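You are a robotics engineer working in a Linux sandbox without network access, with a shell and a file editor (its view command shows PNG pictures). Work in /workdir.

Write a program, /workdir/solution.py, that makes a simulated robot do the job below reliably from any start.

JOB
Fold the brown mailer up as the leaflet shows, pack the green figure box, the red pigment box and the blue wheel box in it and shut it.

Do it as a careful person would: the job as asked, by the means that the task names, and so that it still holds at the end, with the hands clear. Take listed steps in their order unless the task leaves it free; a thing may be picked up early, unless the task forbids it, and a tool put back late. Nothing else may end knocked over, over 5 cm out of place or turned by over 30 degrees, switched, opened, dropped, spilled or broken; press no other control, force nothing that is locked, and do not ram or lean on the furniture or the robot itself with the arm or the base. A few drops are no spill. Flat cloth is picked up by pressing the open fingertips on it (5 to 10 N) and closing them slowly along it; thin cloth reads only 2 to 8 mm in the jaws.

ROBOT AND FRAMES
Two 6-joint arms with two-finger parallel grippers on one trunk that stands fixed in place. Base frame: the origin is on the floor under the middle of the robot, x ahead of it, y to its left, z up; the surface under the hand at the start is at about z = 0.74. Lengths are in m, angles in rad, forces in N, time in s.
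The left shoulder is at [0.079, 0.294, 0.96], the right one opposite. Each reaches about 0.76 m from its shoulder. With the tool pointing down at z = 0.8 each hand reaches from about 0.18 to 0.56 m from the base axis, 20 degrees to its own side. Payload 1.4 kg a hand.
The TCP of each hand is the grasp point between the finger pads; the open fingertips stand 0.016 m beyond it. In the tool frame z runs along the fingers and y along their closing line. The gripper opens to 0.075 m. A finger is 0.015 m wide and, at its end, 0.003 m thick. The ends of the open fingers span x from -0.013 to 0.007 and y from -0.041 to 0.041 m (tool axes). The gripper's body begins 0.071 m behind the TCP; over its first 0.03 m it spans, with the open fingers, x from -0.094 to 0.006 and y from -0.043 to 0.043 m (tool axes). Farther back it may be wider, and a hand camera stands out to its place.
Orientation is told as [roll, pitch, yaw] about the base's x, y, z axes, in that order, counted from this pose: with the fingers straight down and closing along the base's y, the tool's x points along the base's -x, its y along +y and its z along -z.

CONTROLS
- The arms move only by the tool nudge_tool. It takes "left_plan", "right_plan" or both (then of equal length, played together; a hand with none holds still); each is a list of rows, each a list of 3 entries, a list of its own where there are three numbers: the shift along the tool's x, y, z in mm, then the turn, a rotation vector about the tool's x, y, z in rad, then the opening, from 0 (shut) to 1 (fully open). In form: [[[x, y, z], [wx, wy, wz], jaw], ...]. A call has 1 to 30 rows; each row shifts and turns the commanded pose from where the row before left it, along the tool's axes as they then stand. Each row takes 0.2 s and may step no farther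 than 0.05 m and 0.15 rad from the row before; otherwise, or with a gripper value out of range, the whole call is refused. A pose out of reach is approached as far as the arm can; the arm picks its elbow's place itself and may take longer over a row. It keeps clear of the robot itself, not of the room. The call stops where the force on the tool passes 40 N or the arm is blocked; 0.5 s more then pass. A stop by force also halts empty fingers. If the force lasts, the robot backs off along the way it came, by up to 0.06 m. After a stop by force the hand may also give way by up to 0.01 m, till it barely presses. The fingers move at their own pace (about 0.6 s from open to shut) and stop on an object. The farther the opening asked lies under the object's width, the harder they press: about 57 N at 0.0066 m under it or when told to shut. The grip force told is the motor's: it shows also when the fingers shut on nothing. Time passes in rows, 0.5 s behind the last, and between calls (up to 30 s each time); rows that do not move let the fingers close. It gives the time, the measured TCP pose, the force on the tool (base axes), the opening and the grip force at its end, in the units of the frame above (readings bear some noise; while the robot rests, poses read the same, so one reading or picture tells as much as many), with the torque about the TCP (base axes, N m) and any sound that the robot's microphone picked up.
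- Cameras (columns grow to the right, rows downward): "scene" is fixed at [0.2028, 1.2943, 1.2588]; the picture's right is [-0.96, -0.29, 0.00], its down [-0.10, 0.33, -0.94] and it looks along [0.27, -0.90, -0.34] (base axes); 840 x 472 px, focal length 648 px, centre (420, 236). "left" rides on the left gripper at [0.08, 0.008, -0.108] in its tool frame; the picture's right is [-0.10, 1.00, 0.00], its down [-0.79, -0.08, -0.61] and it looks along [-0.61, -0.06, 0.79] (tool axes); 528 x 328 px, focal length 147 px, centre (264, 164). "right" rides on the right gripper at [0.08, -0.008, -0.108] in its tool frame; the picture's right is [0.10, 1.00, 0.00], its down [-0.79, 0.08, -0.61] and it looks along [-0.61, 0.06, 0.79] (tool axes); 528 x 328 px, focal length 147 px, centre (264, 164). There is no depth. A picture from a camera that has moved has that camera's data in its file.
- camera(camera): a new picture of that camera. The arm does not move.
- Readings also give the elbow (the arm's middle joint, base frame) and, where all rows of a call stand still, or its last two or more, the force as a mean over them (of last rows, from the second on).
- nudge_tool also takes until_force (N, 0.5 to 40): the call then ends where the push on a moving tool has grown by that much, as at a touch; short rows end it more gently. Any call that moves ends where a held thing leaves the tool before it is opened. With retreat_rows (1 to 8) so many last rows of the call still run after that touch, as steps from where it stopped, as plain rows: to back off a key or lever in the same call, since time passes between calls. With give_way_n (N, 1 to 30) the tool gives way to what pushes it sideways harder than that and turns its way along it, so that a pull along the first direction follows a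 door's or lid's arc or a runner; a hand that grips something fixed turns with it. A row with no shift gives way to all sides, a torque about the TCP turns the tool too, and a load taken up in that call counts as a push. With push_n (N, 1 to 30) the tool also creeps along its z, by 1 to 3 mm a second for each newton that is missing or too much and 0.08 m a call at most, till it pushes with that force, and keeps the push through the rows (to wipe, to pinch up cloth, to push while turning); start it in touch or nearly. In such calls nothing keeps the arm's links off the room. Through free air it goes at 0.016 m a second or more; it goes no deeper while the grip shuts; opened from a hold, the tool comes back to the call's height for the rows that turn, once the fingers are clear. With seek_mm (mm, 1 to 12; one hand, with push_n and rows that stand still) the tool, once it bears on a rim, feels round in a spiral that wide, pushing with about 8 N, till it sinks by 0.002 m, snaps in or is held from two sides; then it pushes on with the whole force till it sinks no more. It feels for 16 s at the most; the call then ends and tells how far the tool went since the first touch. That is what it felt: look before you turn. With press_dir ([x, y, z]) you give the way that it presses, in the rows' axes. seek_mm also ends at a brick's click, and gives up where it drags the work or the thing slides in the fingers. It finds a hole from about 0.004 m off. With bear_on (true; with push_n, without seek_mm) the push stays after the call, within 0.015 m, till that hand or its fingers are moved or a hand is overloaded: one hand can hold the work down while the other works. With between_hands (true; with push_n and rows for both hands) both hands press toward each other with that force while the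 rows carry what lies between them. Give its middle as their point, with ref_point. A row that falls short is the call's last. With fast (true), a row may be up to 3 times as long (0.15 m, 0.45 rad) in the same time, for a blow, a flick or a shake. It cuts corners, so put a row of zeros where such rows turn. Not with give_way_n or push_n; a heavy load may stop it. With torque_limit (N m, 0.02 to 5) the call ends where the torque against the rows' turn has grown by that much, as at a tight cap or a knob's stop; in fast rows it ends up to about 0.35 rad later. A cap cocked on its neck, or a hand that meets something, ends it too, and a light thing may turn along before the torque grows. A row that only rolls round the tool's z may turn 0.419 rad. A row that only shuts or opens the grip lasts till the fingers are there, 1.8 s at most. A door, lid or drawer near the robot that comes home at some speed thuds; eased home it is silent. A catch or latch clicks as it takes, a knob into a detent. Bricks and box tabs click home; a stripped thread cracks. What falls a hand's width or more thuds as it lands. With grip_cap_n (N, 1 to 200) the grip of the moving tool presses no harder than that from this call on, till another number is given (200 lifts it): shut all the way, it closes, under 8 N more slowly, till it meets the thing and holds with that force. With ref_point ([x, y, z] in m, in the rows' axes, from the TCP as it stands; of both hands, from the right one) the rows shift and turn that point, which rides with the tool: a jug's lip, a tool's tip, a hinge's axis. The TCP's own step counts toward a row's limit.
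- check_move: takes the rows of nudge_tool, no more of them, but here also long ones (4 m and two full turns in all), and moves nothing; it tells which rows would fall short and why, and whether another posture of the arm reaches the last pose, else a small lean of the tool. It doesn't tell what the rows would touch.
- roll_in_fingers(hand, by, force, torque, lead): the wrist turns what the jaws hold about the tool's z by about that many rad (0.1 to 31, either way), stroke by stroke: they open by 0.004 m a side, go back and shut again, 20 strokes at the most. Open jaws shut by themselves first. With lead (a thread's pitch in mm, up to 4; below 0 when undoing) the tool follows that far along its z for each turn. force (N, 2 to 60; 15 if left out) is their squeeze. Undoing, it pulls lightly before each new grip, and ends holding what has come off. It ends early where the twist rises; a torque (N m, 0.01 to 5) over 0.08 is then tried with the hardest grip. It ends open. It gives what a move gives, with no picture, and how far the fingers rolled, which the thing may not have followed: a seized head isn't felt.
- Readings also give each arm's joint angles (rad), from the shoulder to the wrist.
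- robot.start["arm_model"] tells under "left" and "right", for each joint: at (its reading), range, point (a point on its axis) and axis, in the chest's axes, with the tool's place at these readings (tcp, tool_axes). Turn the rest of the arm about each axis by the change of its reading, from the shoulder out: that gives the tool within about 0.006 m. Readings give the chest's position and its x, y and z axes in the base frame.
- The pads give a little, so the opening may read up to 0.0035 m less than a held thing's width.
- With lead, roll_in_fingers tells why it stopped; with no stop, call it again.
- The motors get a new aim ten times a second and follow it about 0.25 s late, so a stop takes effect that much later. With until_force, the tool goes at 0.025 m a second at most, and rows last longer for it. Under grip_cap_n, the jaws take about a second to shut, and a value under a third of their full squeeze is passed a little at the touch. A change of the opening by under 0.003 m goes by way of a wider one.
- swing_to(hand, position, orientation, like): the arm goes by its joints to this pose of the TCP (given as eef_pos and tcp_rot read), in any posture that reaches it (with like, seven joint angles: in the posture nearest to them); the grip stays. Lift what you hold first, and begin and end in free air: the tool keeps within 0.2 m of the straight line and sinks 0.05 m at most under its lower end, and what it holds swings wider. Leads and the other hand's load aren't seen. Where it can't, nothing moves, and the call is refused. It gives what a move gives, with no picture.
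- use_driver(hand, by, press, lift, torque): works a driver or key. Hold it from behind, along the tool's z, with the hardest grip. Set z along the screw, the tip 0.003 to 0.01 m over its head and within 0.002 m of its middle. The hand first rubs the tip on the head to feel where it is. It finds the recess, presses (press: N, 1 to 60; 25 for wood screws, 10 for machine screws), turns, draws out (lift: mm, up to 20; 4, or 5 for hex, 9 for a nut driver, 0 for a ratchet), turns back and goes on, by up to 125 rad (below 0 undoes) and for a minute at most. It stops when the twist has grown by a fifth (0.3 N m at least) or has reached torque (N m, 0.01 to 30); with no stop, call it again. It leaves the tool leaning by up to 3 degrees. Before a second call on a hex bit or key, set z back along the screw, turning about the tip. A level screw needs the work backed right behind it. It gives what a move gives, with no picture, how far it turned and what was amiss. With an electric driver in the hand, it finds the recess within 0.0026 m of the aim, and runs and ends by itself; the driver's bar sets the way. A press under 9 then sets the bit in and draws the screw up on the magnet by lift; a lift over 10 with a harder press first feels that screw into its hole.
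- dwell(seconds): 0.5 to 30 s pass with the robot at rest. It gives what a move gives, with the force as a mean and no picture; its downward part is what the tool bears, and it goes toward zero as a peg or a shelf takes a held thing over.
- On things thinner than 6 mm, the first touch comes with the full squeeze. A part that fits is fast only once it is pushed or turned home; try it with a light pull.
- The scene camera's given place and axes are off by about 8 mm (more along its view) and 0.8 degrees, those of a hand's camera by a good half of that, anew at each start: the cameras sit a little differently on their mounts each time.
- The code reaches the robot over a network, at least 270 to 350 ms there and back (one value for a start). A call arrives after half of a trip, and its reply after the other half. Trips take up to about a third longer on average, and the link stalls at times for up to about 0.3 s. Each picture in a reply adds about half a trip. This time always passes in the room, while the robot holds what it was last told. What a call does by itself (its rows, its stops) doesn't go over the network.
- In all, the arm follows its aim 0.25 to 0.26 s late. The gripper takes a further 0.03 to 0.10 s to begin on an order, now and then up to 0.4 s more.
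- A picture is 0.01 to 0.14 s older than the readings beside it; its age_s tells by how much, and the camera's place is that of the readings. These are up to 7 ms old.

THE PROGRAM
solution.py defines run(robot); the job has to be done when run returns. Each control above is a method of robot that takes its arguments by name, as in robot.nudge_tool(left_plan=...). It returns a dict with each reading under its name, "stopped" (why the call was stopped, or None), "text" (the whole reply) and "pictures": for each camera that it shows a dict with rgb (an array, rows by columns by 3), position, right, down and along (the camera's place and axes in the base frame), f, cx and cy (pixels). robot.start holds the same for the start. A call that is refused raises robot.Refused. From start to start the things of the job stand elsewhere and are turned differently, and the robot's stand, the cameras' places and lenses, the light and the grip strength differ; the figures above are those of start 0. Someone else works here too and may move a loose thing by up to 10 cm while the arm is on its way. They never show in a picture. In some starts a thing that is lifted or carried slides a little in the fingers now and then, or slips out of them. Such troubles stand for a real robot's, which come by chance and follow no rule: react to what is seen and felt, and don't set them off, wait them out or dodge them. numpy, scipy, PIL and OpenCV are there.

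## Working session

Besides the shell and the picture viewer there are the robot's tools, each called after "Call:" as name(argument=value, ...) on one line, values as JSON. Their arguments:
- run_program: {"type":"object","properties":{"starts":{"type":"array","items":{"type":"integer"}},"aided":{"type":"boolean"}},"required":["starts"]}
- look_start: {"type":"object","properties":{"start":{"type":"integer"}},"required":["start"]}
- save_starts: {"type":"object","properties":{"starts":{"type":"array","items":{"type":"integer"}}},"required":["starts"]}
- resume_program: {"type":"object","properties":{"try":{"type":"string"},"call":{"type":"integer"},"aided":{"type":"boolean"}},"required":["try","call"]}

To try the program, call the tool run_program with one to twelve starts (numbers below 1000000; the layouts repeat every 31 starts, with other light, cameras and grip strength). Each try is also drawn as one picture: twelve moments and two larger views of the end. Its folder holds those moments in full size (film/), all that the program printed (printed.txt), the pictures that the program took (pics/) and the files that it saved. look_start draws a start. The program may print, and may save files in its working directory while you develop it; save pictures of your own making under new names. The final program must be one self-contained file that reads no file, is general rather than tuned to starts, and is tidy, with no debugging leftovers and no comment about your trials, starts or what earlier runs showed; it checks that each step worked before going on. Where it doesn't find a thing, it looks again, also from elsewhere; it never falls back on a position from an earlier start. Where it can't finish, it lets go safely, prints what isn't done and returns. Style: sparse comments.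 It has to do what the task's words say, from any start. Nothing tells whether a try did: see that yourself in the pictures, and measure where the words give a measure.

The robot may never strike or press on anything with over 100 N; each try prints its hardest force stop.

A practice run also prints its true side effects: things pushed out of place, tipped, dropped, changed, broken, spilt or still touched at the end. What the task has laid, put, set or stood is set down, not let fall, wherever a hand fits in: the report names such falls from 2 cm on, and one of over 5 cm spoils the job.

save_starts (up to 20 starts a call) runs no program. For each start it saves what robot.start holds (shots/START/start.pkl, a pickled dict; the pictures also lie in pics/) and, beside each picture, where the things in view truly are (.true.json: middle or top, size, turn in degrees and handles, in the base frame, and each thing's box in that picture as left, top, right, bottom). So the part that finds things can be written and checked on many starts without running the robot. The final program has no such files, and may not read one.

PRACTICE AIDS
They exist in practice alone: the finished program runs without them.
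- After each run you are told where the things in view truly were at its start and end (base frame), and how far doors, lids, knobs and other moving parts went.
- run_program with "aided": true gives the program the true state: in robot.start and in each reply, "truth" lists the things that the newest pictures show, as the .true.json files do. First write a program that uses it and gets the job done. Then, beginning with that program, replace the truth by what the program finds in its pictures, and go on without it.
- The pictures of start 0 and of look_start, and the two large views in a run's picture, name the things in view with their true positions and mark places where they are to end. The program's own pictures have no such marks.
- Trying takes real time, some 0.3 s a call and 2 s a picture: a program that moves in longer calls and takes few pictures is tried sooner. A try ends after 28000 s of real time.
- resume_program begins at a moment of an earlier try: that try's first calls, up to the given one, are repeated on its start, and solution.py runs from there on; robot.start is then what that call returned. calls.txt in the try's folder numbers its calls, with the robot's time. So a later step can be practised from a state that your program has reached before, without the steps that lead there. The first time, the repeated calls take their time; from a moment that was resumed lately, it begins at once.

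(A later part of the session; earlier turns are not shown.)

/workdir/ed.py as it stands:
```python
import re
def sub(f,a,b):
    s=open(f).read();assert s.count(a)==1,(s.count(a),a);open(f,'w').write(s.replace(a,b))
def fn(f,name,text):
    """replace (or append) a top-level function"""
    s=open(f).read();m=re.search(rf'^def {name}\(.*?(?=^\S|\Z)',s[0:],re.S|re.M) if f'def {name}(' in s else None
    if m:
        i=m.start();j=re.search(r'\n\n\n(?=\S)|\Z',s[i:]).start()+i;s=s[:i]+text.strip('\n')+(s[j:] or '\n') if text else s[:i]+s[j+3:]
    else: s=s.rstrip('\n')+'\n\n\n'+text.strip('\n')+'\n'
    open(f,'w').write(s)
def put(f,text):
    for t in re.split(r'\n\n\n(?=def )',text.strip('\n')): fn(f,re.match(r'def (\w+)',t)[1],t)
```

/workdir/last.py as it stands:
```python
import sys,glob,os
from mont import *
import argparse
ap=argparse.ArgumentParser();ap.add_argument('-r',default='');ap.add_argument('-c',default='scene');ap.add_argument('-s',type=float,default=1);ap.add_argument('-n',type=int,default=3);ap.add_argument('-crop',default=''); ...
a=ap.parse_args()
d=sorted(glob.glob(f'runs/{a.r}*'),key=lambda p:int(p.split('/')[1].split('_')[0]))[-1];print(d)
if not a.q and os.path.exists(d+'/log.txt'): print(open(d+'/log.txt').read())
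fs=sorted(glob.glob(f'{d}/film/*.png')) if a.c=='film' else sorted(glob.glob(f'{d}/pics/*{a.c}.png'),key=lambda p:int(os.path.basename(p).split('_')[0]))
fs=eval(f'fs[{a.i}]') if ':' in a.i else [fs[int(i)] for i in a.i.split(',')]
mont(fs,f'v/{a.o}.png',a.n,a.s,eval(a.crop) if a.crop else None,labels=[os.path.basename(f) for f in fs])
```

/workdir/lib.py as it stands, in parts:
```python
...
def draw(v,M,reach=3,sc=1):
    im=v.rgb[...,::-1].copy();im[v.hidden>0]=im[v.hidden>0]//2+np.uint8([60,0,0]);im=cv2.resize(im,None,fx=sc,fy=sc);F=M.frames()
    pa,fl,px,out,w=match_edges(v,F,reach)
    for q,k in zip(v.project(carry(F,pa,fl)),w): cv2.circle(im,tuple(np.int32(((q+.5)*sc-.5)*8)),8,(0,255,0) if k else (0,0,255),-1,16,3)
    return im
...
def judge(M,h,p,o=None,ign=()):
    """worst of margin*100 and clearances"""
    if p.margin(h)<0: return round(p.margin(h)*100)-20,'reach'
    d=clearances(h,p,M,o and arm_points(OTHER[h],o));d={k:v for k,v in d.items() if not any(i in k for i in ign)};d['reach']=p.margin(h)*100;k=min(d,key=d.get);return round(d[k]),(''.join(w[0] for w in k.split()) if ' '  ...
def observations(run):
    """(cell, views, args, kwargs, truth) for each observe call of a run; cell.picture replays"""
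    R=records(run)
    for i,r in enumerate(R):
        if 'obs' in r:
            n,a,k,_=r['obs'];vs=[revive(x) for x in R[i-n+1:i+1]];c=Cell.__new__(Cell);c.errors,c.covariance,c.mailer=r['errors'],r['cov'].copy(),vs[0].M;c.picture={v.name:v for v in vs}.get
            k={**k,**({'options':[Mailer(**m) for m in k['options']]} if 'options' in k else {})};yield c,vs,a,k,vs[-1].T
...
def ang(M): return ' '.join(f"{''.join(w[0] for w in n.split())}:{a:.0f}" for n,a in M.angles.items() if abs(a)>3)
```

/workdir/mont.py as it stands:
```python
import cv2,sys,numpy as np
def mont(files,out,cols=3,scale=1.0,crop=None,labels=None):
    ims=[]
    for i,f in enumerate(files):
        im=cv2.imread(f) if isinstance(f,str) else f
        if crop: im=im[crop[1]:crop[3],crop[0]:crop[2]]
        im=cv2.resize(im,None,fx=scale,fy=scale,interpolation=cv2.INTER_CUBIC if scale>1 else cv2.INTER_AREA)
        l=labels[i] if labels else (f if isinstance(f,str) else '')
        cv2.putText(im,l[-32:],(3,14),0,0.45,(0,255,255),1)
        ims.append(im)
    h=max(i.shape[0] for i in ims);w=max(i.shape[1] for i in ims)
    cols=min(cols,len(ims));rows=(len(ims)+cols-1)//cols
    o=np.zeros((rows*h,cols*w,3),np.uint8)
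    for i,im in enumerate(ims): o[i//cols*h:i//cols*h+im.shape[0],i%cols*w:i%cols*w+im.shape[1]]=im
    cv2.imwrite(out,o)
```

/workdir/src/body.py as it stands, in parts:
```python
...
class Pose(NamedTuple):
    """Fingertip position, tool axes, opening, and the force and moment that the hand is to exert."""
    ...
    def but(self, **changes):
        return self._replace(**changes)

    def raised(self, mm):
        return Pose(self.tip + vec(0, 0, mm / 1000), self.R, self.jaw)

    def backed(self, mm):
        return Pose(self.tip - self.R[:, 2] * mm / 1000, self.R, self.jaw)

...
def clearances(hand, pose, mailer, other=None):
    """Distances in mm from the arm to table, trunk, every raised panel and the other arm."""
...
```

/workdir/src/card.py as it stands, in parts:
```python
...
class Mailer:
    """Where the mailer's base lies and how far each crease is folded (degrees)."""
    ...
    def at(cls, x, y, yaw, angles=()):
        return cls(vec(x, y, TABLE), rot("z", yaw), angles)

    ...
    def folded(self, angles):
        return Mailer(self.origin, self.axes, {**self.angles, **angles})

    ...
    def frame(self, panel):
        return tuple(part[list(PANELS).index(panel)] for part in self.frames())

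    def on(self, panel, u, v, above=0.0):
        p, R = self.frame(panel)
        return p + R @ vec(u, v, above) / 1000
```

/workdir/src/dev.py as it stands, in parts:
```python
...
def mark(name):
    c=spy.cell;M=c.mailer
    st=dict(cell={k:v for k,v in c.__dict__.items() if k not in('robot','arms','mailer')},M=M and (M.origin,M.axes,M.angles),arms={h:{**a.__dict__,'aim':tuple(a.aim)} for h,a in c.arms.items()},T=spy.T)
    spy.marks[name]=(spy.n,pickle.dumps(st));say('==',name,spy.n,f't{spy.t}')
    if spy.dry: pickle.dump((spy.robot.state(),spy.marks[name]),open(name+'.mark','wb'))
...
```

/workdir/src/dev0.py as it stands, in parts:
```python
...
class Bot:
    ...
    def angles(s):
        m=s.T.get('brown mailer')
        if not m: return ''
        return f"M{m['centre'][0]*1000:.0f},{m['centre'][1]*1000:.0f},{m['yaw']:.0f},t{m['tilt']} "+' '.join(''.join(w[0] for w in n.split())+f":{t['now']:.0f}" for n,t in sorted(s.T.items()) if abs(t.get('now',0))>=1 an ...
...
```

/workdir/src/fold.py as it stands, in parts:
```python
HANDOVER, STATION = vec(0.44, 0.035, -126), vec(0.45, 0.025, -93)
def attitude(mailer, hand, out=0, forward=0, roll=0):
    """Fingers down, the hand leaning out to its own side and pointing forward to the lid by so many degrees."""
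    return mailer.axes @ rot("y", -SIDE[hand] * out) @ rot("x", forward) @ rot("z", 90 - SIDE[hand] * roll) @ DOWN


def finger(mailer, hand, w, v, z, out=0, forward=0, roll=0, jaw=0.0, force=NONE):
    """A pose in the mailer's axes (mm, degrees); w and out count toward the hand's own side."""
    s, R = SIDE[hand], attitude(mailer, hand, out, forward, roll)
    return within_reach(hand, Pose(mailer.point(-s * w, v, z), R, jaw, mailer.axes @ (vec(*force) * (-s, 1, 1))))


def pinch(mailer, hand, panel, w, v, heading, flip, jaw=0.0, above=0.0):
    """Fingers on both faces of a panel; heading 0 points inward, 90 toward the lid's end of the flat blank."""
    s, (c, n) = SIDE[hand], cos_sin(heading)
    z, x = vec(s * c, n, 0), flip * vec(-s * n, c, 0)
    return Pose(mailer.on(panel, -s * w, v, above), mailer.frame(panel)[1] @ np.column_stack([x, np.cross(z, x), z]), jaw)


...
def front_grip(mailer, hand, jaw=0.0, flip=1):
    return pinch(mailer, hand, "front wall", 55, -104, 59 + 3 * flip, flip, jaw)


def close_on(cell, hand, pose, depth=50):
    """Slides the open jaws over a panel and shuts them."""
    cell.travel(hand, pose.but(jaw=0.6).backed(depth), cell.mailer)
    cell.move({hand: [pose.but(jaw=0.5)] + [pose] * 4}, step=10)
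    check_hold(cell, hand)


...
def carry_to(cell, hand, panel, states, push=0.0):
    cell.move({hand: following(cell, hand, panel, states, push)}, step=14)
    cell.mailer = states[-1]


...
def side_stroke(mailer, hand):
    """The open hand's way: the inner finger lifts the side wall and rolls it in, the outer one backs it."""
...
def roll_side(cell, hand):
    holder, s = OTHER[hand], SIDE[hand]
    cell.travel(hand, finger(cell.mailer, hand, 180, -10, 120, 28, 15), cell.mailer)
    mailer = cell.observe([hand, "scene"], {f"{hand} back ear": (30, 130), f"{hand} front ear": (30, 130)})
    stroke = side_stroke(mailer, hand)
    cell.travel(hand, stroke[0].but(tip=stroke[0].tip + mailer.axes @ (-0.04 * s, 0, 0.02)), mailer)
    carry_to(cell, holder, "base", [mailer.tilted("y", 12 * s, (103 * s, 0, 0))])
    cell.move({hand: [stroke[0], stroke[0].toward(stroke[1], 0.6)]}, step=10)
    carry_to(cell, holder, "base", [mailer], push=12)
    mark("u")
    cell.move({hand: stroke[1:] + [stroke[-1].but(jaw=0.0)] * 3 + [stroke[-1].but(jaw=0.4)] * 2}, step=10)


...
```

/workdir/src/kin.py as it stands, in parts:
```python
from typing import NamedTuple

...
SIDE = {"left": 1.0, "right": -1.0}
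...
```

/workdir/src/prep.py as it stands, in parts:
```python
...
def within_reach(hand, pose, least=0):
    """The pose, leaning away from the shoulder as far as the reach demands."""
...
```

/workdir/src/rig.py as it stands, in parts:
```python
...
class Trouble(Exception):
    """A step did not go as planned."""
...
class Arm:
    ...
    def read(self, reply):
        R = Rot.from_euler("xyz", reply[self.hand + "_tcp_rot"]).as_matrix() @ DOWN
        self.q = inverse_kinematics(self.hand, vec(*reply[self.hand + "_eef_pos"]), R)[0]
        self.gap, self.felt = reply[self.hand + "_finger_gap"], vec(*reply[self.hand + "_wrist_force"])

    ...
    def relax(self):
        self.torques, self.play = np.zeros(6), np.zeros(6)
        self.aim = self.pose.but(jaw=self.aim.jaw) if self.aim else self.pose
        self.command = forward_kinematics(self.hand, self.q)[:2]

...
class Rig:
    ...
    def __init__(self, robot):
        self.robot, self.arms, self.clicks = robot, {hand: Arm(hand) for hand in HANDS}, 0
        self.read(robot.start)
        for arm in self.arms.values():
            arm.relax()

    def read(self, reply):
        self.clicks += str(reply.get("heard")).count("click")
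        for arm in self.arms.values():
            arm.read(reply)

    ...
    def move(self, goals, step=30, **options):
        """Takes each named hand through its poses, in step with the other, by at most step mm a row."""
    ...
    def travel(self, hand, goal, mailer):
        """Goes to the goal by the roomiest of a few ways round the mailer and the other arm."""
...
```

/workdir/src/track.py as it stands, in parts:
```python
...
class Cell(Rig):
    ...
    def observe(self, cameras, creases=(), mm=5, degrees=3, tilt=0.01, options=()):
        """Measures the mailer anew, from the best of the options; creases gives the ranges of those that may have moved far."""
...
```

Call:
resume_program(try="039_start21", call=172, aided=true)

```text
start 21: the program ran to its end; ended at 586 s after 70 calls; force stops 0; side effects: mailer front is still touched; picture: runs/055_start21/film.png
truly, at the start (base frame, m): brown mailer middle [0.433, 0.253, 0.741], turned -86.0 degrees; green figure box middle [0.36, -0.09, 0.748], turned -18.0 degrees; brown mailer inside top [0.437, 0.253, 0.743], turned -86.0 degrees; red pigment box middle [0.724, -0.081, 0.748], turned 67.0 degrees; blue wheel box middle [0.598, -0.004, 0.748], turned -85.0 degrees; brown mailer front wall middle [0.335, 0.246, 0.741], turned to 0.0 degrees (shut 90.0, open 0.0); brown mailer left front ear middle [0.327, 0.373, 0.741], turned to -0.0 degrees (shut 90.0, open 0.0); brown mailer right front ear middle [0.346, 0.118, 0.741], turned to -0.0 degrees (shut 90.0, open 0.0); brown mailer left outer wall middle [0.423, 0.392, 0.741], turned to 0.0 degrees (shut 90.0, open 0.0); brown mailer right outer wall middle [0.443, 0.113, 0.741], turned to 0.0 degrees (shut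 90.0, open 0.0); brown mailer left wall top middle [0.42, 0.432, 0.741], turned to 0.0 degrees (shut 90.0, open 0.0); brown mailer back wall middle [0.531, 0.26, 0.741], turned to -0.0 degrees (shut 90.0, open 0.0); brown mailer right wall top middle [0.446, 0.073, 0.741], turned to 0.0 degrees (shut 90.0, open 0.0); brown mailer right inner wall middle [0.449, 0.034, 0.741], turned to 0.0 degrees (shut 90.0, open 0.0); brown mailer left inner wall middle [0.417, 0.471, 0.741], turned to 0.0 degrees (shut 90.0, open 0.0); brown mailer left back ear middle [0.52, 0.387, 0.741], turned to 0.0 degrees (shut 90.0, open 0.0)
truly, at the end (base frame, m): brown mailer middle [0.444, 0.02, 0.741], turned -92.0 degrees; green figure box middle [0.351, -0.327, 0.748], turned 0.0 degrees; brown mailer inside top [0.448, 0.02, 0.743], turned -92.0 degrees; red pigment box middle [0.57, -0.326, 0.748], turned 0.0 degrees; blue wheel box middle [0.459, -0.326, 0.748], turned -2.0 degrees; brown mailer right front ear middle [0.406, -0.079, 0.777], turned to 90.1 degrees (shut 90.0, open 0.0); brown mailer front wall middle [0.383, 0.022, 0.778], turned to 90.1 degrees (shut 90.0, open 0.0); brown mailer left front ear middle [0.415, 0.122, 0.777], turned to 87.9 degrees (shut 90.0, open 0.0); brown mailer right outer wall middle [0.438, -0.12, 0.742], turned to 0.4 degrees (shut 90.0, open 0.0); brown mailer left back ear middle [0.515, 0.122, 0.786], turned to 79.8 degrees (shut 90.0, open 0.0); brown mailer left outer wall middle [0.45, 0.16, 0.742], turned to -0.0 degrees (shut 90.0, open 0.0); brown mailer right back ear middle [0.506, -0.084, 0.786], turned to 88.1 degrees (shut 90.0, open 0.0); brown mailer left wall top middle [0.452, 0.199, 0.742], turned to 0.2 degrees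 (shut 90.0, open 0.0); brown mailer right wall top middle [0.437, -0.16, 0.742], turned to 0.0 degrees (shut 90.0, open 0.0); brown mailer left inner wall middle [0.453, 0.239, 0.742], turned to 0.1 degrees (shut 90.0, open 0.0); brown mailer back wall middle [0.531, 0.016, 0.768], turned to 45.6 degrees (shut 90.0, open 0.0)
truly, parts that move: brown mailer front wall turns from 90 (shut) to 0 (open) degrees: 0 at the start, 0 to 145 on the way, 90.1 at the end; brown mailer left front ear turns from 90 (shut) to 0 (open) degrees: -0 at the start, -14.4 to 99.5 on the way, 87.9 at the end; brown mailer right front ear turns from 90 (shut) to 0 (open) degrees: -0 at the start, -14.1 to 163.2 on the way, 90.1 at the end; brown mailer left outer wall turns from 90 (shut) to 0 (open) degrees: 0 at the start, 0 to 1.1 on the way, -0 at the end; brown mailer right outer wall turns from 90 (shut) to 0 (open) degrees: 0 at the start, 0 to 0.4 on the way, 0.4 at the end; brown mailer left wall top turns from 90 (shut) to 0 (open) degrees: 0 at the start, 0 to 0.3 on the way, 0.2 at the end; brown mailer back wall turns from 90 (shut) to 0 (open) degrees: -0 at the start, -0 to 149.5 on the way, 45.6 at the end; brown mailer right wall top turns from 90 (shut) to 0 (open) degrees: 0 at the start, 0 to 0 on the way, 0 at the end
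```

```bash
cd /workdir && ./lg 90 | tail -n +10
```

```text
carry_to R96,223,58 e-0,-2,2 F0,-2,1 g2.1 bw:59 rbe:-8 l:-31 M:445,36,-126,24
 est-true 2.8,6.1,0.7 s0.91
close_on L-53,-105,2 e2,-1,-0 F0,-1,-0 g2.1 fw:2
release R185,163,117 e-1,-1,-0 F0,2,-0 g34 
fold_front_w R263,-15,229 e-1,-1,1 F-0,0,0 lbe:-7
carry_to L10,-82,-8 e-0,5,18 F1,-2,2 g2.1 fw:45 lbe:-4 M:459,9,-95,8
carry_to L-55,-81,40 e0,1,1 F1,1,4 g2.1 fw:62 lbe:-12 rbe:-12 M:449,20,-93,1
release L-87,-104,81 e-1,-1,1 F0,1,-1 g34 fw:53
== f 192 t456.6
 est-true 4.0,5.5,-0.7 s0.88
hold_down L-132,35,6 e-2,0,1 F0,-1,7 bw:66
hold_down L-131,36,6 e-1,1,1 F-1,0,13 
crease_front R1,-19,36 e1,-10,4 F4,-11,25 fw:145 lfe:-14 rfe:-14
crease_front R-1,-103,90 e-1,-0,-1 F1,0,-1 fw:80 lfe:-8 rfe:-8
lift_off L-131,34,65 e-1,-1,0 F-0,-0,0 
== c 202 t487.8
 est-true -3.2,5.6,-0.0 rfe+5 s0.89
close_on L-55,-69,44 e-0,1,0 F-0,0,0 g2.1 
carry_to L-56,-59,45 e-1,-1,1 F-1,-2,6 g2.1 fw:90
 est-true 0.8,4.1,0.3 s0.96
fold_ears R84,-55,88 e-1,-3,1 F0,-0,0 rfe:91 rbe:-15 M:447,18,-94,1
 est-true 0.2,4.5,0.4 lwt+3 s0.95
fold_ears R84,13,78 e-1,-4,0 F-0,0,-0 bw:62 rbe:88
release L-84,-61,94 e-1,-2,1 F-0,0,-0 g34 fw:81
hold_front R86,-60,106 e-2,-1,0 F0,1,0 g37 lbe:-13
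 est-true -1.6,6.7,0.6 s0.93
close_on R53,-68,44 e-2,0,0 F0,1,1 g2.1 
carry_to R54,-59,45 e-1,-2,1 F0,-1,6 g2.1 fw:90
 est-true 0.7,4.9,0.7 s0.94
fold_ears L-83,-53,87 e2,-1,0 F-0,1,-1 lfe:88 lbe:-11 M:444,20,-92,0
 est-true 1.4,4.5,0.0 rbe-3 s0.92
fold_ears L-85,15,78 e0,-2,1 F-0,1,-0 bw:46 lbe:80
== e 239 t583.3
 est-true 1.7,5.7,0.2 lwt+3 lbe+20 rbe-4 s0.89
TROUBLE a pose is out of the left arm's reach ['main:1247', 'hold_back:1144', 'close_on:1016', 'travel:609']
== end 242 t585.3
```

```bash
cd /workdir && python - <<'E'
from ed import *
f='src/fold.py'
fn(f,'fold_ears','''
def fold_ear(cell, hand, wall, end=167):
    ear = f"{hand} {wall} ear"
    cell.travel(hand, finger(cell.mailer, hand, 180, -10, 120, 28, 15), cell.mailer)
    cell.observe([hand, "scene"], {ear: (-50, 120)})
    stroke = ear_stroke(cell.mailer, hand, wall, end)
    cell.travel(hand, stroke[0].backed(50), cell.mailer)
    cell.move({hand: stroke + [stroke[-1].raised(0), stroke[-2].backed(55)]}, step=10)
    cell.mailer = cell.mailer.folded({ear: 0.6 * end - 10})
''')
put(f,'''
def ear_stroke(mailer, hand, wall, end):
    """The fingertip's way from behind an ear until the ear is bent so far."""
    ear, back, poses = f"{hand} {wall} ear", wall == "back", []
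    for angle in np.linspace(mailer.angles[ear] - 22, end, 11):
        share = np.clip(angle / 170, 0, 1)
        state = mailer.folded({ear: angle, "back wall": max(mailer.angles["back wall"], np.interp(angle, (-20, 45, 120), (55, 85, 76)))})
        R = attitude(mailer, hand, *((50 - 40 * share ** 2, 25 + 15 * share) if back else (35 - 13 * share, 30 - 10 * share)))
        tip = state.on(ear, -SIDE[hand] * 145, 90 if back else -101, -5)
        poses.append(within_reach(hand, Pose(tip, R, force=state.frame(ear)[1][:, 2] * 2 * share)))
    return [poses[0].but(tip=poses[0].tip + mailer.axes @ (0, 0.015 * back, 0))] + poses[1:]


def hold_back(cell, hand):
    """Takes the half-folded back ear, turns it in and draws the back wall upright with it."""
    ear = f"{hand} back ear"
    cell.travel(hand, finger(cell.mailer, hand, 180, -10, 120, 28, 15), cell.mailer)
    mailer = cell.observe([hand, "scene"], {"back wall": (45, 95), ear: (20, 120)})
    close_on(cell, hand, pinch(mailer, hand, ear, 142, 98, -50, -1), 55)
    carry_to(cell, hand, ear, [mailer.folded({"back wall": 85, ear: 85}), mailer.folded({"back wall": 93, ear: 90})], push=3)
''')
E
cat > /tmp/a.py <<'E'
exec(open('/workdir/lib.py').read())
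M=Mailer.at(*STATION,{"back wall":66,"lid":-32,"front wall":90,"right lid wing":10,"left front ear":90,"right front ear":90,"left back ear":-12,"right back ear":-12})
o=front_grip(M,"right")
for bw in(58,66,75):
    r=[]
    for e in(35,50,65,90):
        S=M.folded({"back wall":bw,"left back ear":e});p=pinch(S,"left","left back ear",142,98,-50,-1,.6)
        r+=[judge(S,"left",q,o,("left back ear",)) for q in(p,p.backed(55))]
    print(bw,r)
print([judge(M,"left",p,o,("back ear",)) for p in ear_stroke(M,"left","back",120)])
S=M.folded({"back wall":90,"left back ear":90});o=pinch(S,"left","left back ear",142,98,-50,-1)
print([judge(S,"right",p,o,("back ear",)) for p in ear_stroke(S,"right","back",167)])
print([judge(S,"right",p,o,("back ear","front ear")) for p in side_stroke(S,"right")])
E
python /tmp/a.py
```

```text
58 [(10, 'llw'), (-30, 'reach'), (22, 'llw'), (34, 'reach'), (33, 'llw'), (47, 'reach'), (37, 'llw'), (41, 'reach')]
66 [(10, 'llw'), (44, 'reach'), (22, 'llw'), (62, 'llw'), (26, 'lfe'), (54, 'lfe'), (37, 'llw'), (51, 'oa')]
75 [(10, 'llw'), (48, 'llw'), (22, 'llw'), (51, 'lfe'), (16, 'lfe'), (39, 'lfe'), (30, 'lfe'), (42, 'oa')]
[(12, 'table'), (17, 'table'), (21, 'table'), (27, 'table'), (30, 'table'), (29, 'table'), (30, 'table'), (25, 'lfe'), (14, 'lfe'), (9, 'lfe'), (8, 'lfe')]
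[(15, 'rlw'), (24, 'rlw'), (27, 'table'), (27, 'table'), (27, 'table'), (26, 'rlw'), (12, 'rfe'), (3, 'rfe'), (2, 'rfe'), (5, 'rfe'), (9, 'bw')]
[(18, 'table'), (44, 'table'), (62, 'table'), (52, 'rlw'), (49, 'rlw'), (44, 'rlw'), (40, 'fw'), (30, 'fw'), (23, 'fw'), (22, 'fw'), (22, 'fw')]
```

```bash
cd /workdir && cat > /tmp/a.py <<'E'
exec(open('/workdir/lib.py').read())
import itertools as it
M=Mailer.at(*STATION,{"back wall":90,"lid":-30,"front wall":84,"right lid wing":12,"left front ear":90,"right front ear":90,"left back ear":90})
for e in(-35,0,45,90,110,130,150,167):
    S=M.folded({"right back ear":e});r=[]
    for out,f in it.product(range(0,61,10),range(0,45,5)):
        p=Pose(S.on("right back ear",145,94,-5),attitude(S,"right",out,f));j=judge(S,"right",p,None,("back ear","table"));r.append((j[0]+3*min(round(clearances("right",p,S)["right back ear"]),2),j[1],out,f))
    print(e,sorted(r,reverse=True)[:5])
E
python /tmp/a.py
```

```text
-35 [(32, 'rlw', 60, 30), (31, 'rlw', 60, 40), (30, 'rlw', 60, 35), (30, 'rlw', 60, 0), (29, 'rlw', 60, 5)]
0 [(44, 'rlw', 60, 20), (43, 'rlw', 60, 15), (42, 'rlw', 60, 10), (42, 'bw', 60, 30), (42, 'bw', 60, 25)]
45 [(44, 'bw', 60, 35), (44, 'bw', 60, 30), (44, 'bw', 50, 40), (43, 'rlw', 60, 25), (41, 'rlw', 50, 35)]
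90 [(24, 'rlw', 60, 20), (23, 'rfe', 60, 25), (19, 'rlw', 60, 15), (19, 'rlw', 40, 30), (19, 'rfe', 60, 30)]
110 [(14, 'rlw', 60, 25), (14, 'rfe', 60, 30), (12, 'rlw', 60, 20), (12, 'rfe', 60, 35), (12, 'rfe', 50, 30)]
130 [(17, 'rfe', 0, 30), (15, 'rfe', 0, 35), (13, 'rlw', 0, 25), (13, 'rfe', 60, 30), (13, 'rfe', 0, 40)]
150 [(21, 'rfe', 0, 40), (19, 'bw', 0, 35), (17, 'rfe', 10, 40), (16, 'rfe', 10, 35), (14, 'lid', 0, 30)]
167 [(13, 'bw', 20, 40), (10, 'bw', 10, 40), (10, 'bw', 0, 40), (8, 'rlw', 60, 40), (7, 'bw', 10, 35)]
```

```bash
cd /workdir && python - <<'E'
from ed import *
f='src/fold.py'
put(f,'''
def ear_stroke(mailer, hand, wall, end):
    """The fingertip's way from behind an ear until the ear is bent so far."""
    ear, standing, poses = f"{hand} {wall} ear", mailer.angles[wall + " wall"], []
    stages = {"back": ((-20, standing, 90, 54, 25), (45, 87, 98, 48, 30), (90, 88, 110, 42, 32), (135, 88, 110, 10, 35), (167, 88, 108, 12, 40)),
              "front": ((-30, standing, -101, 35, 30), (90, standing, -101, 30, 28), (167, standing, -101, 22, 20))}[wall]
    for angle in np.linspace(mailer.angles[ear] - 34, end, 12):
        upright, v, out, forward = (np.interp(angle, np.transpose(stages)[0], column) for column in np.transpose(stages)[1:])
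        state = mailer.folded({ear: angle, wall + " wall": upright})
        push = state.frame(ear)[1][:, 2] * max(angle, 0) / 80
        poses.append(within_reach(hand, Pose(state.on(ear, -SIDE[hand] * 144, v, -5), attitude(mailer, hand, out, forward), force=push)))
    return poses
''')
E
./x 'spy.quiet=1;hold_front(c,"left");fold_ear(c,"right","front");release(c,"left");hold_front(c,"right");fold_ear(c,"left","front");fold_ear(c,"left","back",120);mark("e");hold_back(c,"left");release(c,"right");mark("h");fold_ear(c,"right","back");mark("i");roll_side(c,"right");mark("r");seat_side(c,"right")' -r 055:c -s roll_side
```

```text
resume 055_start21 202
```

Call:
resume_program(try="055_start21", call=202, aided=true)

```text
start 21: the program ran to its end; ended at 567 s after 34 calls; force stops 0; side effects: mailer front is still touched; picture: runs/056_start21/film.png
truly, at the start (base frame, m): brown mailer middle [0.433, 0.253, 0.741], turned -86.0 degrees; green figure box middle [0.36, -0.09, 0.748], turned -18.0 degrees; brown mailer inside top [0.437, 0.253, 0.743], turned -86.0 degrees; red pigment box middle [0.724, -0.081, 0.748], turned 67.0 degrees; blue wheel box middle [0.598, -0.004, 0.748], turned -85.0 degrees; brown mailer front wall middle [0.335, 0.246, 0.741], turned to 0.0 degrees (shut 90.0, open 0.0); brown mailer left front ear middle [0.327, 0.373, 0.741], turned to -0.0 degrees (shut 90.0, open 0.0); brown mailer right front ear middle [0.346, 0.118, 0.741], turned to -0.0 degrees (shut 90.0, open 0.0); brown mailer left outer wall middle [0.423, 0.392, 0.741], turned to 0.0 degrees (shut 90.0, open 0.0); brown mailer right outer wall middle [0.443, 0.113, 0.741], turned to 0.0 degrees (shut 90.0, open 0.0); brown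 mailer left wall top middle [0.42, 0.432, 0.741], turned to 0.0 degrees (shut 90.0, open 0.0); brown mailer back wall middle [0.531, 0.26, 0.741], turned to -0.0 degrees (shut 90.0, open 0.0); brown mailer right wall top middle [0.446, 0.073, 0.741], turned to 0.0 degrees (shut 90.0, open 0.0); brown mailer right inner wall middle [0.449, 0.034, 0.741], turned to 0.0 degrees (shut 90.0, open 0.0); brown mailer left inner wall middle [0.417, 0.471, 0.741], turned to 0.0 degrees (shut 90.0, open 0.0); brown mailer left back ear middle [0.52, 0.387, 0.741], turned to 0.0 degrees (shut 90.0, open 0.0)
truly, at the end (base frame, m): brown mailer middle [0.45, 0.015, 0.742], turned -95.0 degrees; green figure box middle [0.351, -0.327, 0.748], turned 0.0 degrees; brown mailer inside top [0.454, 0.015, 0.743], turned -95.0 degrees; red pigment box middle [0.57, -0.326, 0.748], turned 0.0 degrees; blue wheel box middle [0.459, -0.326, 0.748], turned -2.0 degrees; brown mailer right front ear middle [0.408, -0.081, 0.776], turned to 91.3 degrees (shut 90.0, open 0.0); brown mailer front wall middle [0.389, 0.02, 0.778], turned to 91.0 degrees (shut 90.0, open 0.0); brown mailer right outer wall middle [0.438, -0.124, 0.742], turned to 0.1 degrees (shut 90.0, open 0.0); brown mailer left front ear middle [0.425, 0.117, 0.776], turned to 90.3 degrees (shut 90.0, open 0.0); brown mailer left wall top middle [0.465, 0.194, 0.742], turned to 0.3 degrees (shut 90.0, open 0.0); brown mailer left inner wall middle [0.469, 0.233, 0.742], turned to 0.1 degrees (shut 90.0, open 0.0); brown mailer right wall top middle [0.434, -0.164, 0.742], turned to 0.0 degrees (shut 90.0, open 0.0); brown mailer left outer wall middle [0.462, 0.155, 0.742], turned to 0.1 degrees (shut 90.0, open 0.0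); brown mailer back wall middle [0.538, 0.008, 0.768], turned to 43.1 degrees (shut 90.0, open 0.0); brown mailer right back ear middle [0.527, -0.12, 0.765], turned to -5.6 degrees (shut 90.0, open 0.0); brown mailer left back ear middle [0.549, 0.134, 0.765], turned to -5.6 degrees (shut 90.0, open 0.0)
truly, parts that move: brown mailer front wall turns from 90 (shut) to 0 (open) degrees: 0 at the start, 0 to 145 on the way, 91 at the end; brown mailer left front ear turns from 90 (shut) to 0 (open) degrees: -0 at the start, -14.4 to 167.8 on the way, 90.3 at the end; brown mailer right front ear turns from 90 (shut) to 0 (open) degrees: -0 at the start, -8.5 to 168 on the way, 91.3 at the end; brown mailer left outer wall turns from 90 (shut) to 0 (open) degrees: 0 at the start, 0 to 1.1 on the way, 0.1 at the end; brown mailer right outer wall turns from 90 (shut) to 0 (open) degrees: 0 at the start, 0 to 0.1 on the way, 0.1 at the end; brown mailer left wall top turns from 90 (shut) to 0 (open) degrees: 0 at the start, 0 to 0.3 on the way, 0.3 at the end; brown mailer back wall turns from 90 (shut) to 0 (open) degrees: -0 at the start, -0 to 149.5 on the way, 43.1 at the end; brown mailer right wall top turns from 90 (shut) to 0 (open) degrees: 0 at the start, 0 to 0 on the way, 0 at the end
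```

```bash
cd /workdir && ./lg 90 | tail -n +10
```

```text
 est-true 1.0,5.9,0.9 liw-3 s0.94
fold_ear L-85,-54,88 e1,-1,2 F-0,1,-1 lfe:91 M:445,20,-92,0
 est-true 1.0,5.7,-0.0 lwt+4 s0.93
fold_ear L-117,-12,92 e0,-1,2 F-0,1,1 bw:43 lbe:-6 rbe:-6 M:450,15,-95,0
== e 233 t563.7
 est-true 0.9,5.8,0.6 lwt+5 liw-4 lbe+20 s0.91
TROUBLE a pose is out of the left arm's reach ['main:1247', 'hold_back:1144', 'close_on:1016', 'travel:609']
== end 236 t566.3
```

```bash
cd /workdir && cat > /tmp/a.py <<'E'
exec(open('/workdir/lib.py').read())
O=list(observations('056'));c,vs,a,k,T=O[-2]
print(ang(c.mailer));M=c.observe([v.name for v in vs],*a,**k);print(ang(M),'|',ang(T))
st=ear_stroke(M,"left","back",120)
for p in [st[0].backed(d) for d in(50,35,20,10)]+st[:4]:
    d=clearances("left",p,M);P,R=M.frame("left back ear");print((p.tip-M.origin)@M.axes*1000,(p.tip-P)@R*1000,{k:round(x) for k,x in d.items() if x<12})
mont([draw(vs[0],M,sc=2),draw(vs[1],M,sc=3)[400:1056,900:1956]],'/workdir/v/a.png',2,.7)
E
python /tmp/a.py
```

```text
fw:92 bw:67 l:-30 lfe:90 lbe:-15 liw:-3 rfe:91 rbe:-14 rlw:10 riw:3
fw:92 bw:66 l:-30 lfe:91 lbe:-15 lwt:4 rfe:91 rbe:-15 rlw:10 riw:3 | fw:91 lfe:90 rfe:91 bw:66 lbe:-14 rbe:-14 l:-30 rlw:11
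[-161.7   85.3   39.6] [-161.3  105.9    9.6] {'left back ear': 9}
[-150.7   91.7   31.6] [-153.   101.2   -1.9] {'left back ear': 1}
[-139.7   98.    23.6] [-144.7   96.4  -13.5] {'left back ear': 2}
[-132.4  102.2   18.3] [-139.2   93.2  -21.2] {'left back ear': 1}
[-125.1  106.5   13. ] [-133.6   90.   -28.9] {'table': 10, 'left back ear': 0}
[-133.9   99.1   16.2] [-140.1   90.   -18.9] {'left back ear': 1}
[-140.2   89.8   20.7] [-143.6   90.4   -7.3] {'left back ear': 1}
[-143.7   77.9   28.3] [-143.3   92.7    7.2] {'left back ear': 4}
```

View /workdir/v/a.png

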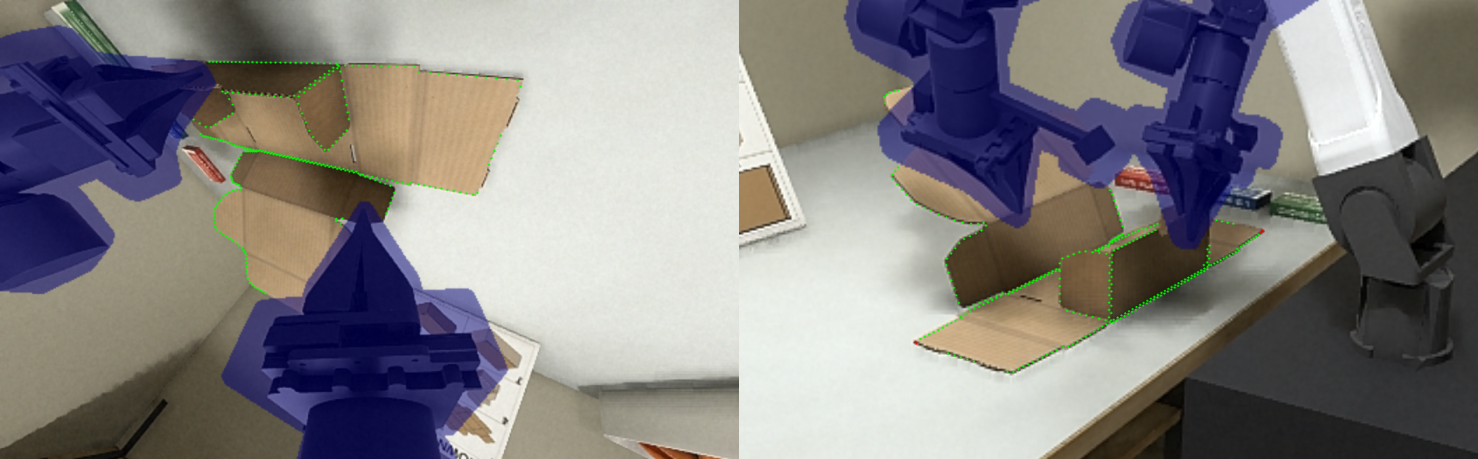

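```bash
cd /workdir && python - <<'E'
from ed import *
f='src/fold.py'
put(f,'''
def ear_stroke(mailer, hand, wall, end):
    """The fingertip's way round the end of an ear and on until the ear is bent so far."""
    ear, standing = f"{hand} {wall} ear", mailer.angles[wall + " wall"]
    stages = {"back": ((-10, standing, 92, 58, 0), (45, 87, 98, 48, 28), (90, 88, 110, 42, 32), (135, 88, 110, 10, 35), (167, 88, 108, 12, 40)),
              "front": ((-10, standing, -101, 38, 25), (90, standing, -101, 30, 28), (167, standing, -101, 22, 20))}[wall]

    def behind(angle, w=144, gap=5):
        upright, v, out, forward = (np.interp(angle, np.transpose(stages)[0], column) for column in np.transpose(stages)[1:])
        state = mailer.folded({ear: angle, wall + " wall": upright})
        push = state.frame(ear)[1][:, 2] * max(angle, 0) / 80 * (gap == 5)
        return within_reach(hand, Pose(state.on(ear, -SIDE[hand] * w, v, -gap), attitude(mailer, hand, out, forward), force=push))

    start = mailer.angles[ear]
    return [behind(start, 180, 20), behind(start, 148, 16)] + [behind(angle) for angle in np.linspace(start, end, 11)]
''')
sub(f,'stroke[0].backed(50), cell.mailer)\n    cell.move({hand: stroke + [','stroke[0].raised(25), cell.mailer)\n    cell.move({hand: stroke + [')
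E
cat > /tmp/a.py <<'E'
exec(open('/workdir/lib.py').read())
O=list(observations('056'));c,vs,a,k,T=O[-2];M=c.mailer
st=ear_stroke(M,"left","back",120)
for p in [st[0].raised(25)]+st[:3]:
    d=clearances("left",p,M);P,R=M.frame("left back ear");print((p.tip-M.origin)@M.axes*1000,p.R[:,2]@R*100,{k:round(x) for k,x in d.items() if x<22})
E
python /tmp/a.py; ./x 'spy.quiet=1;hold_front(c,"left");fold_ear(c,"right","front");release(c,"left");hold_front(c,"right");fold_ear(c,"left","front");mark("d");fold_ear(c,"left","back",120);mark("e");hold_back(c,"left");release(c,"right");mark("h");fold_ear(c,"right","back");mark("i");roll_side(c,"right");mark("r");seat_side(c,"right")' -r 055:c -s roll_side
```

```text
[-171.8  110.9   38.3] [ 75.4 -34.7 -55.8] {'left back ear': 19}
[-171.8  110.9   13.3] [ 75.4 -34.7 -55.8] {'table': 10}
[-142.    99.5   18.3] [ 76.4 -39.9 -50.7] {'table': 15, 'left back ear': 1}
[-141.1   88.8   22.9] [ 76.3 -42.9 -48.3] {'table': 20, 'left back ear': 0}
resume 055_start21 202
```

Call:
resume_program(try="055_start21", call=202, aided=true)

```text
start 21: the program ran to its end; ended at 630 s after 61 calls; force stops 0; side effects: mailer left back ear is still touched; mailer right side is still touched; mailer right inner is still touched; picture: runs/057_start21/film.png
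truly, at the start (base frame, m): brown mailer middle [0.433, 0.253, 0.741], turned -86.0 degrees; green figure box middle [0.36, -0.09, 0.748], turned -18.0 degrees; brown mailer inside top [0.437, 0.253, 0.743], turned -86.0 degrees; red pigment box middle [0.724, -0.081, 0.748], turned 67.0 degrees; blue wheel box middle [0.598, -0.004, 0.748], turned -85.0 degrees; brown mailer front wall middle [0.335, 0.246, 0.741], turned to 0.0 degrees (shut 90.0, open 0.0); brown mailer left front ear middle [0.327, 0.373, 0.741], turned to -0.0 degrees (shut 90.0, open 0.0); brown mailer right front ear middle [0.346, 0.118, 0.741], turned to -0.0 degrees (shut 90.0, open 0.0); brown mailer left outer wall middle [0.423, 0.392, 0.741], turned to 0.0 degrees (shut 90.0, open 0.0); brown mailer right outer wall middle [0.443, 0.113, 0.741], turned to 0.0 degrees (shut 90.0, open 0.0); brown mailer left wall top middle [0.42, 0.432, 0.741], turned to 0.0 degrees (shut 90.0, open 0.0); brown mailer back wall middle [0.531, 0.26, 0.741], turned to -0.0 degrees (shut 90.0, open 0.0); brown mailer right wall top middle [0.446, 0.073, 0.741], turned to 0.0 degrees (shut 90.0, open 0.0); brown mailer right inner wall middle [0.449, 0.034, 0.741], turned to 0.0 degrees (shut 90.0, open 0.0); brown mailer left inner wall middle [0.417, 0.471, 0.741], turned to 0.0 degrees (shut 90.0, open 0.0); brown mailer left back ear middle [0.52, 0.387, 0.741], turned to 0.0 degrees (shut 90.0, open 0.0)
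truly, at the end (base frame, m): brown mailer middle [0.444, 0.026, 0.743], turned -92.0 degrees; green figure box middle [0.351, -0.327, 0.748], turned 0.0 degrees; brown mailer inside top [0.448, 0.025, 0.744], turned -92.0 degrees; red pigment box middle [0.57, -0.326, 0.748], turned 0.0 degrees; blue wheel box middle [0.459, -0.326, 0.748], turned -2.0 degrees; brown mailer right inner wall middle [0.44, -0.062, 0.782], turned to 79.9 degrees (shut 90.0, open 0.0); brown mailer right outer wall middle [0.439, -0.078, 0.779], turned to 89.1 degrees (shut 90.0, open 0.0); brown mailer right front ear middle [0.402, -0.073, 0.78], turned to 89.4 degrees (shut 90.0, open 0.0); brown mailer left back ear middle [0.484, 0.123, 0.78], turned to 91.8 degrees (shut 90.0, open 0.0); brown mailer right wall top middle [0.438, -0.075, 0.816], turned to 85.1 degrees (shut 90.0, open 0.0); brown mailer left front ear middle [0.41, 0.127, 0.779], turned to 90.5 degrees (shut 90.0, open 0.0); brown mailer right back ear middle [0.476, -0.076, 0.781], turned to 89.4 degrees (shut 90.0, open 0.0); brown mailer left outer wall middle [0.45, 0.165, 0.743], turned to 0.5 degrees (shut 90.0, open 0.0); brown mailer left wall top middle [0.451, 0.205, 0.743], turned to 0.2 degrees (shut 90.0, open 0.0); brown mailer front wall middle [0.378, 0.028, 0.778], turned to 84.7 degrees (shut 90.0, open 0.0); brown mailer back wall middle [0.508, 0.023, 0.78], turned to 85.4 degrees (shut 90.0, open 0.0)
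truly, parts that move: brown mailer front wall turns from 90 (shut) to 0 (open) degrees: 0 at the start, 0 to 91.8 on the way, 84.7 at the end; brown mailer left front ear turns from 90 (shut) to 0 (open) degrees: -0 at the start, -8.5 to 167.5 on the way, 90.5 at the end; brown mailer right front ear turns from 90 (shut) to 0 (open) degrees: -0 at the start, -8.5 to 170.5 on the way, 89.4 at the end; brown mailer left outer wall turns from 90 (shut) to 0 (open) degrees: 0 at the start, 0 to 11.1 on the way, 0.5 at the end; brown mailer right outer wall turns from 90 (shut) to 0 (open) degrees: 0 at the start, 0 to 90.4 on the way, 89.1 at the end; brown mailer left wall top turns from 90 (shut) to 0 (open) degrees: 0 at the start, 0 to 0.3 on the way, 0.2 at the end; brown mailer back wall turns from 90 (shut) to 0 (open) degrees: -0 at the start, -0 to 85.9 on the way, 85.4 at the end; brown mailer right wall top turns from 90 (shut) to 0 (open) degrees: 0 at the start, 0 to 91.3 on the way, 85.1 at the end
```

```bash
cd /workdir && ./lg 90 | tail -n +12
```

```text
fold_ear L-86,-55,88 e-1,-1,1 F0,1,-0 lfe:90 M:443,21,-92,0
== d 227 t549.0
 est-true 0.6,5.0,0.5 lwt+4 liw-3 s0.93
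fold_ear L-114,-12,93 e1,-1,1 F0,-1,-1 lbe:55
== e 233 t565.4
 est-true 0.6,5.4,0.5 lwt+4 liw-4 s0.92
carry_to L-99,20,42 e1,2,6 F1,3,6 g2.1 lfe:94 bw:86 lbe:89
release R79,-59,93 e-2,-2,1 F-1,2,-0 g34 M:444,21,-92,2
== h 240 t580.7
 est-true -1.1,4.5,0.4 lwt+6 s0.83
fold_ear R72,2,93 e-1,-1,-1 F-2,1,-1 rbe:87 M:442,23,-92,1
== i 246 t601.6
 est-true -0.4,4.8,0.0 lwt+6 liw-3 s0.85
carry_to L-108,20,42 e-1,1,6 F0,2,0 g2.1 low:11 M:441,25,-93,11
roll_side R231,-2,-24 e-1,-2,1 F0,1,-2 g28 row:7 rwt:4 riw:3
carry_to L-90,21,39 e1,3,5 F1,0,16 g2.1 low:1 row:21 rwt:10 riw:9 M:442,25,-92,0
== u 254 t615.4
roll_side R225,-2,60 e-1,-2,-0 F2,1,-1 g40 lfe:96 row:28
roll_side R186,-2,91 e-3,-2,1 F1,2,-2 g70 row:57
roll_side R121,-3,103 e-2,-3,-1 F1,1,-1 g74 row:88 rwt:7 riw:6 rbe:89
roll_side R97,-4,97 e-2,-4,1 F0,1,1 g74 row:90 rwt:21 riw:14
roll_side R84,-4,83 e-3,-4,2 F1,-1,1 g74 rwt:50
roll_side R82,-3,64 e-4,-3,1 F1,-3,4 g74 rwt:76 riw:16
roll_side R85,-2,45 e-1,-2,-3 F0,0,2 g60 row:87 rwt:82 riw:46
roll_side R88,-2,37 e-0,-2,-0 F-0,-1,2 g40 rfe:90 rwt:91 riw:58
 TXT stopped in row 2 (right hand): the held thing left the tool; the commanded pose is now the measured one
roll_side R90,-3,36 e0,0,0 F-1,0,-0 g22 fw:85 lfe:92 row:89 rwt:85 riw:80 lbe:92 M:444,26,-92,1
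TROUBLE stopped in row 2 (right hand): the held thing left the tool; the commanded pose is now the measured one ['main:1250', 'roll_side:1122', 'move:1203']
== end 263 t629.5
```

```bash
cd /workdir; python - <<'E'
from ed import *
sub('src/kin.py','from typing','import re\nfrom typing')
sub('src/rig.py','''                for arm in self.arms.values():
                    arm.relax()
                raise Trouble(reply["stopped"] or "an arm fell short")
''','''                aims = {hand: arm.aim for hand, arm in self.arms.items()}
                for arm in self.arms.values():
                    arm.relax()
                # Card that gives way between the jaws stops a call too; the callers check their holds themselves.
                loose = re.search(r"row (\\d+).*left the tool", str(reply["stopped"]))
                if not loose:
                    raise Trouble(reply["stopped"] or "an arm fell short")
                return self.move({**aims, **{hand: path[i + int(loose[1]):] or path[-1:] for hand, path in paths.items()}}, step)
''')
sub('src/fold.py','    mark("u")\n','')
E
./x 'spy.quiet=1;c.clicks=0;roll_side(c,"right");seat_side(c,"right");mark("r");hold_front(c,"right");release(c,"left");fold_ear(c,"left","back");mark("s");roll_side(c,"left");seat_side(c,"left");release(c,"right");rest(c);c.observe(["left","right","scene"])' -r 057:i
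```

```text
resume 057_start21 246
```

Call:
resume_program(try="057_start21", call=246, aided=true)

```text
start 21: the program ran to its end; ended at 643 s after 16 calls; force stops 0; side effects: mailer left front ear is still touched; mailer left back ear is still touched; mailer right inner is still touched; picture: runs/058_start21/film.png
truly, at the start (base frame, m): brown mailer middle [0.433, 0.253, 0.741], turned -86.0 degrees; green figure box middle [0.36, -0.09, 0.748], turned -18.0 degrees; brown mailer inside top [0.437, 0.253, 0.743], turned -86.0 degrees; red pigment box middle [0.724, -0.081, 0.748], turned 67.0 degrees; blue wheel box middle [0.598, -0.004, 0.748], turned -85.0 degrees; brown mailer front wall middle [0.335, 0.246, 0.741], turned to 0.0 degrees (shut 90.0, open 0.0); brown mailer left front ear middle [0.327, 0.373, 0.741], turned to -0.0 degrees (shut 90.0, open 0.0); brown mailer right front ear middle [0.346, 0.118, 0.741], turned to -0.0 degrees (shut 90.0, open 0.0); brown mailer left outer wall middle [0.423, 0.392, 0.741], turned to 0.0 degrees (shut 90.0, open 0.0); brown mailer right outer wall middle [0.443, 0.113, 0.741], turned to 0.0 degrees (shut 90.0, open 0.0); brown mailer left wall top middle [0.42, 0.432, 0.741], turned to 0.0 degrees (shut 90.0, open 0.0); brown mailer back wall middle [0.531, 0.26, 0.741], turned to -0.0 degrees (shut 90.0, open 0.0); brown mailer right wall top middle [0.446, 0.073, 0.741], turned to 0.0 degrees (shut 90.0, open 0.0); brown mailer right inner wall middle [0.449, 0.034, 0.741], turned to 0.0 degrees (shut 90.0, open 0.0); brown mailer left inner wall middle [0.417, 0.471, 0.741], turned to 0.0 degrees (shut 90.0, open 0.0); brown mailer left back ear middle [0.52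, 0.387, 0.741], turned to 0.0 degrees (shut 90.0, open 0.0)
truly, at the end (base frame, m): brown mailer middle [0.441, 0.025, 0.741], turned -92.0 degrees; green figure box middle [0.351, -0.327, 0.748], turned 0.0 degrees; brown mailer inside top [0.445, 0.025, 0.743], turned -92.0 degrees; red pigment box middle [0.57, -0.326, 0.748], turned 0.0 degrees; blue wheel box middle [0.459, -0.326, 0.748], turned -2.0 degrees; brown mailer left back ear middle [0.482, 0.123, 0.779], turned to 91.1 degrees (shut 90.0, open 0.0); brown mailer left front ear middle [0.412, 0.123, 0.776], turned to 96.2 degrees (shut 90.0, open 0.0); brown mailer right inner wall middle [0.437, -0.081, 0.813], turned to 84.1 degrees (shut 90.0, open 0.0); brown mailer right front ear middle [0.401, -0.06, 0.776], turned to 120.6 degrees (shut 90.0, open 0.0); brown mailer left outer wall middle [0.447, 0.165, 0.742], turned to 0.5 degrees (shut 90.0, open 0.0); brown mailer right wall top middle [0.436, -0.117, 0.807], turned to 33.3 degrees (shut 90.0, open 0.0); brown mailer right outer wall middle [0.437, -0.098, 0.773], turned to 58.3 degrees (shut 90.0, open 0.0); brown mailer front wall middle [0.381, 0.027, 0.778], turned to 91.1 degrees (shut 90.0, open 0.0); brown mailer left wall top middle [0.448, 0.204, 0.742], turned to 0.2 degrees (shut 90.0, open 0.0); brown mailer right back ear middle [0.477, -0.066, 0.778], turned to 113.3 degrees (shut 90.0, open 0.0); brown mailer back wall middle [0.506, 0.022, 0.778], turned to 85.7 degrees (shut 90.0, open 0.0)
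truly, parts that move: brown mailer front wall turns from 90 (shut) to 0 (open) degrees: 0 at the start, 0 to 91.8 on the way, 91.1 at the end; brown mailer left front ear turns from 90 (shut) to 0 (open) degrees: -0 at the start, -8.5 to 167.5 on the way, 96.2 at the end; brown mailer right front ear turns from 90 (shut) to 0 (open) degrees: -0 at the start, -8.5 to 170.5 on the way, 120.6 at the end; brown mailer left outer wall turns from 90 (shut) to 0 (open) degrees: 0 at the start, 0 to 11 on the way, 0.5 at the end; brown mailer right outer wall turns from 90 (shut) to 0 (open) degrees: 0 at the start, 0 to 89.6 on the way, 58.3 at the end; brown mailer left wall top turns from 90 (shut) to 0 (open) degrees: 0 at the start, 0 to 0.3 on the way, 0.2 at the end; brown mailer back wall turns from 90 (shut) to 0 (open) degrees: -0 at the start, -0 to 85.9 on the way, 85.7 at the end; brown mailer right wall top turns from 90 (shut) to 0 (open) degrees: 0 at the start, 0 to 72.9 on the way, 33.3 at the end
```

```bash
cd /workdir && ./lg 90; python last.py -c film -i=3:12 -q -n 3 -s 1 -crop '(250,60,700,360)'
```

```text
# runs/058_start21
start fw:92 lfe:95 rfe:92 bw:86 lbe:91 rbe:87 l:-30 rlw:11 M:442,23,-92,1
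 est-true -0.3,4.4,0.1 lwt+6 liw-3 s0.86
carry_to L-108,20,41 e-1,1,6 F0,1,0 g2.1 low:11 M:441,25,-93,11
roll_side R232,-2,-24 e-1,-2,1 F0,1,-2 g28 row:7 rwt:4 riw:3
carry_to L-90,22,39 e1,3,5 F2,2,14 g2.1 low:1 row:20 rwt:9 riw:9 M:442,24,-92,1
roll_side R94,1,36 e-2,1,2 F-1,1,0 g30 rfe:90 row:89 rwt:65 riw:98 rbe:89
seat_side R96,-0,81 e-4,-0,5 F-0,-2,16 row:50 rwt:46 riw:72 rbe:87
lift_off R100,-3,106 e0,-3,-0 F0,1,-0 rwt:38 riw:57
== r 257 t630.9
 est-true -2.4,3.2,0.1 fw+4 row-46 lwt+6 rwt-37 riw-55 s0.66
close_on R76,-53,89 e-2,1,1 F1,-0,2 g46 rwt:45 riw:69
close_on R60,-38,79 e5,20,35 F6,-2,16 rfe:120 row:58 rwt:33 riw:84 rbe:113
TROUBLE the right hand has no hold of the card ['main:1255', 'hold_front:1072']
== end 262 t642.5
runs/058_start21
```

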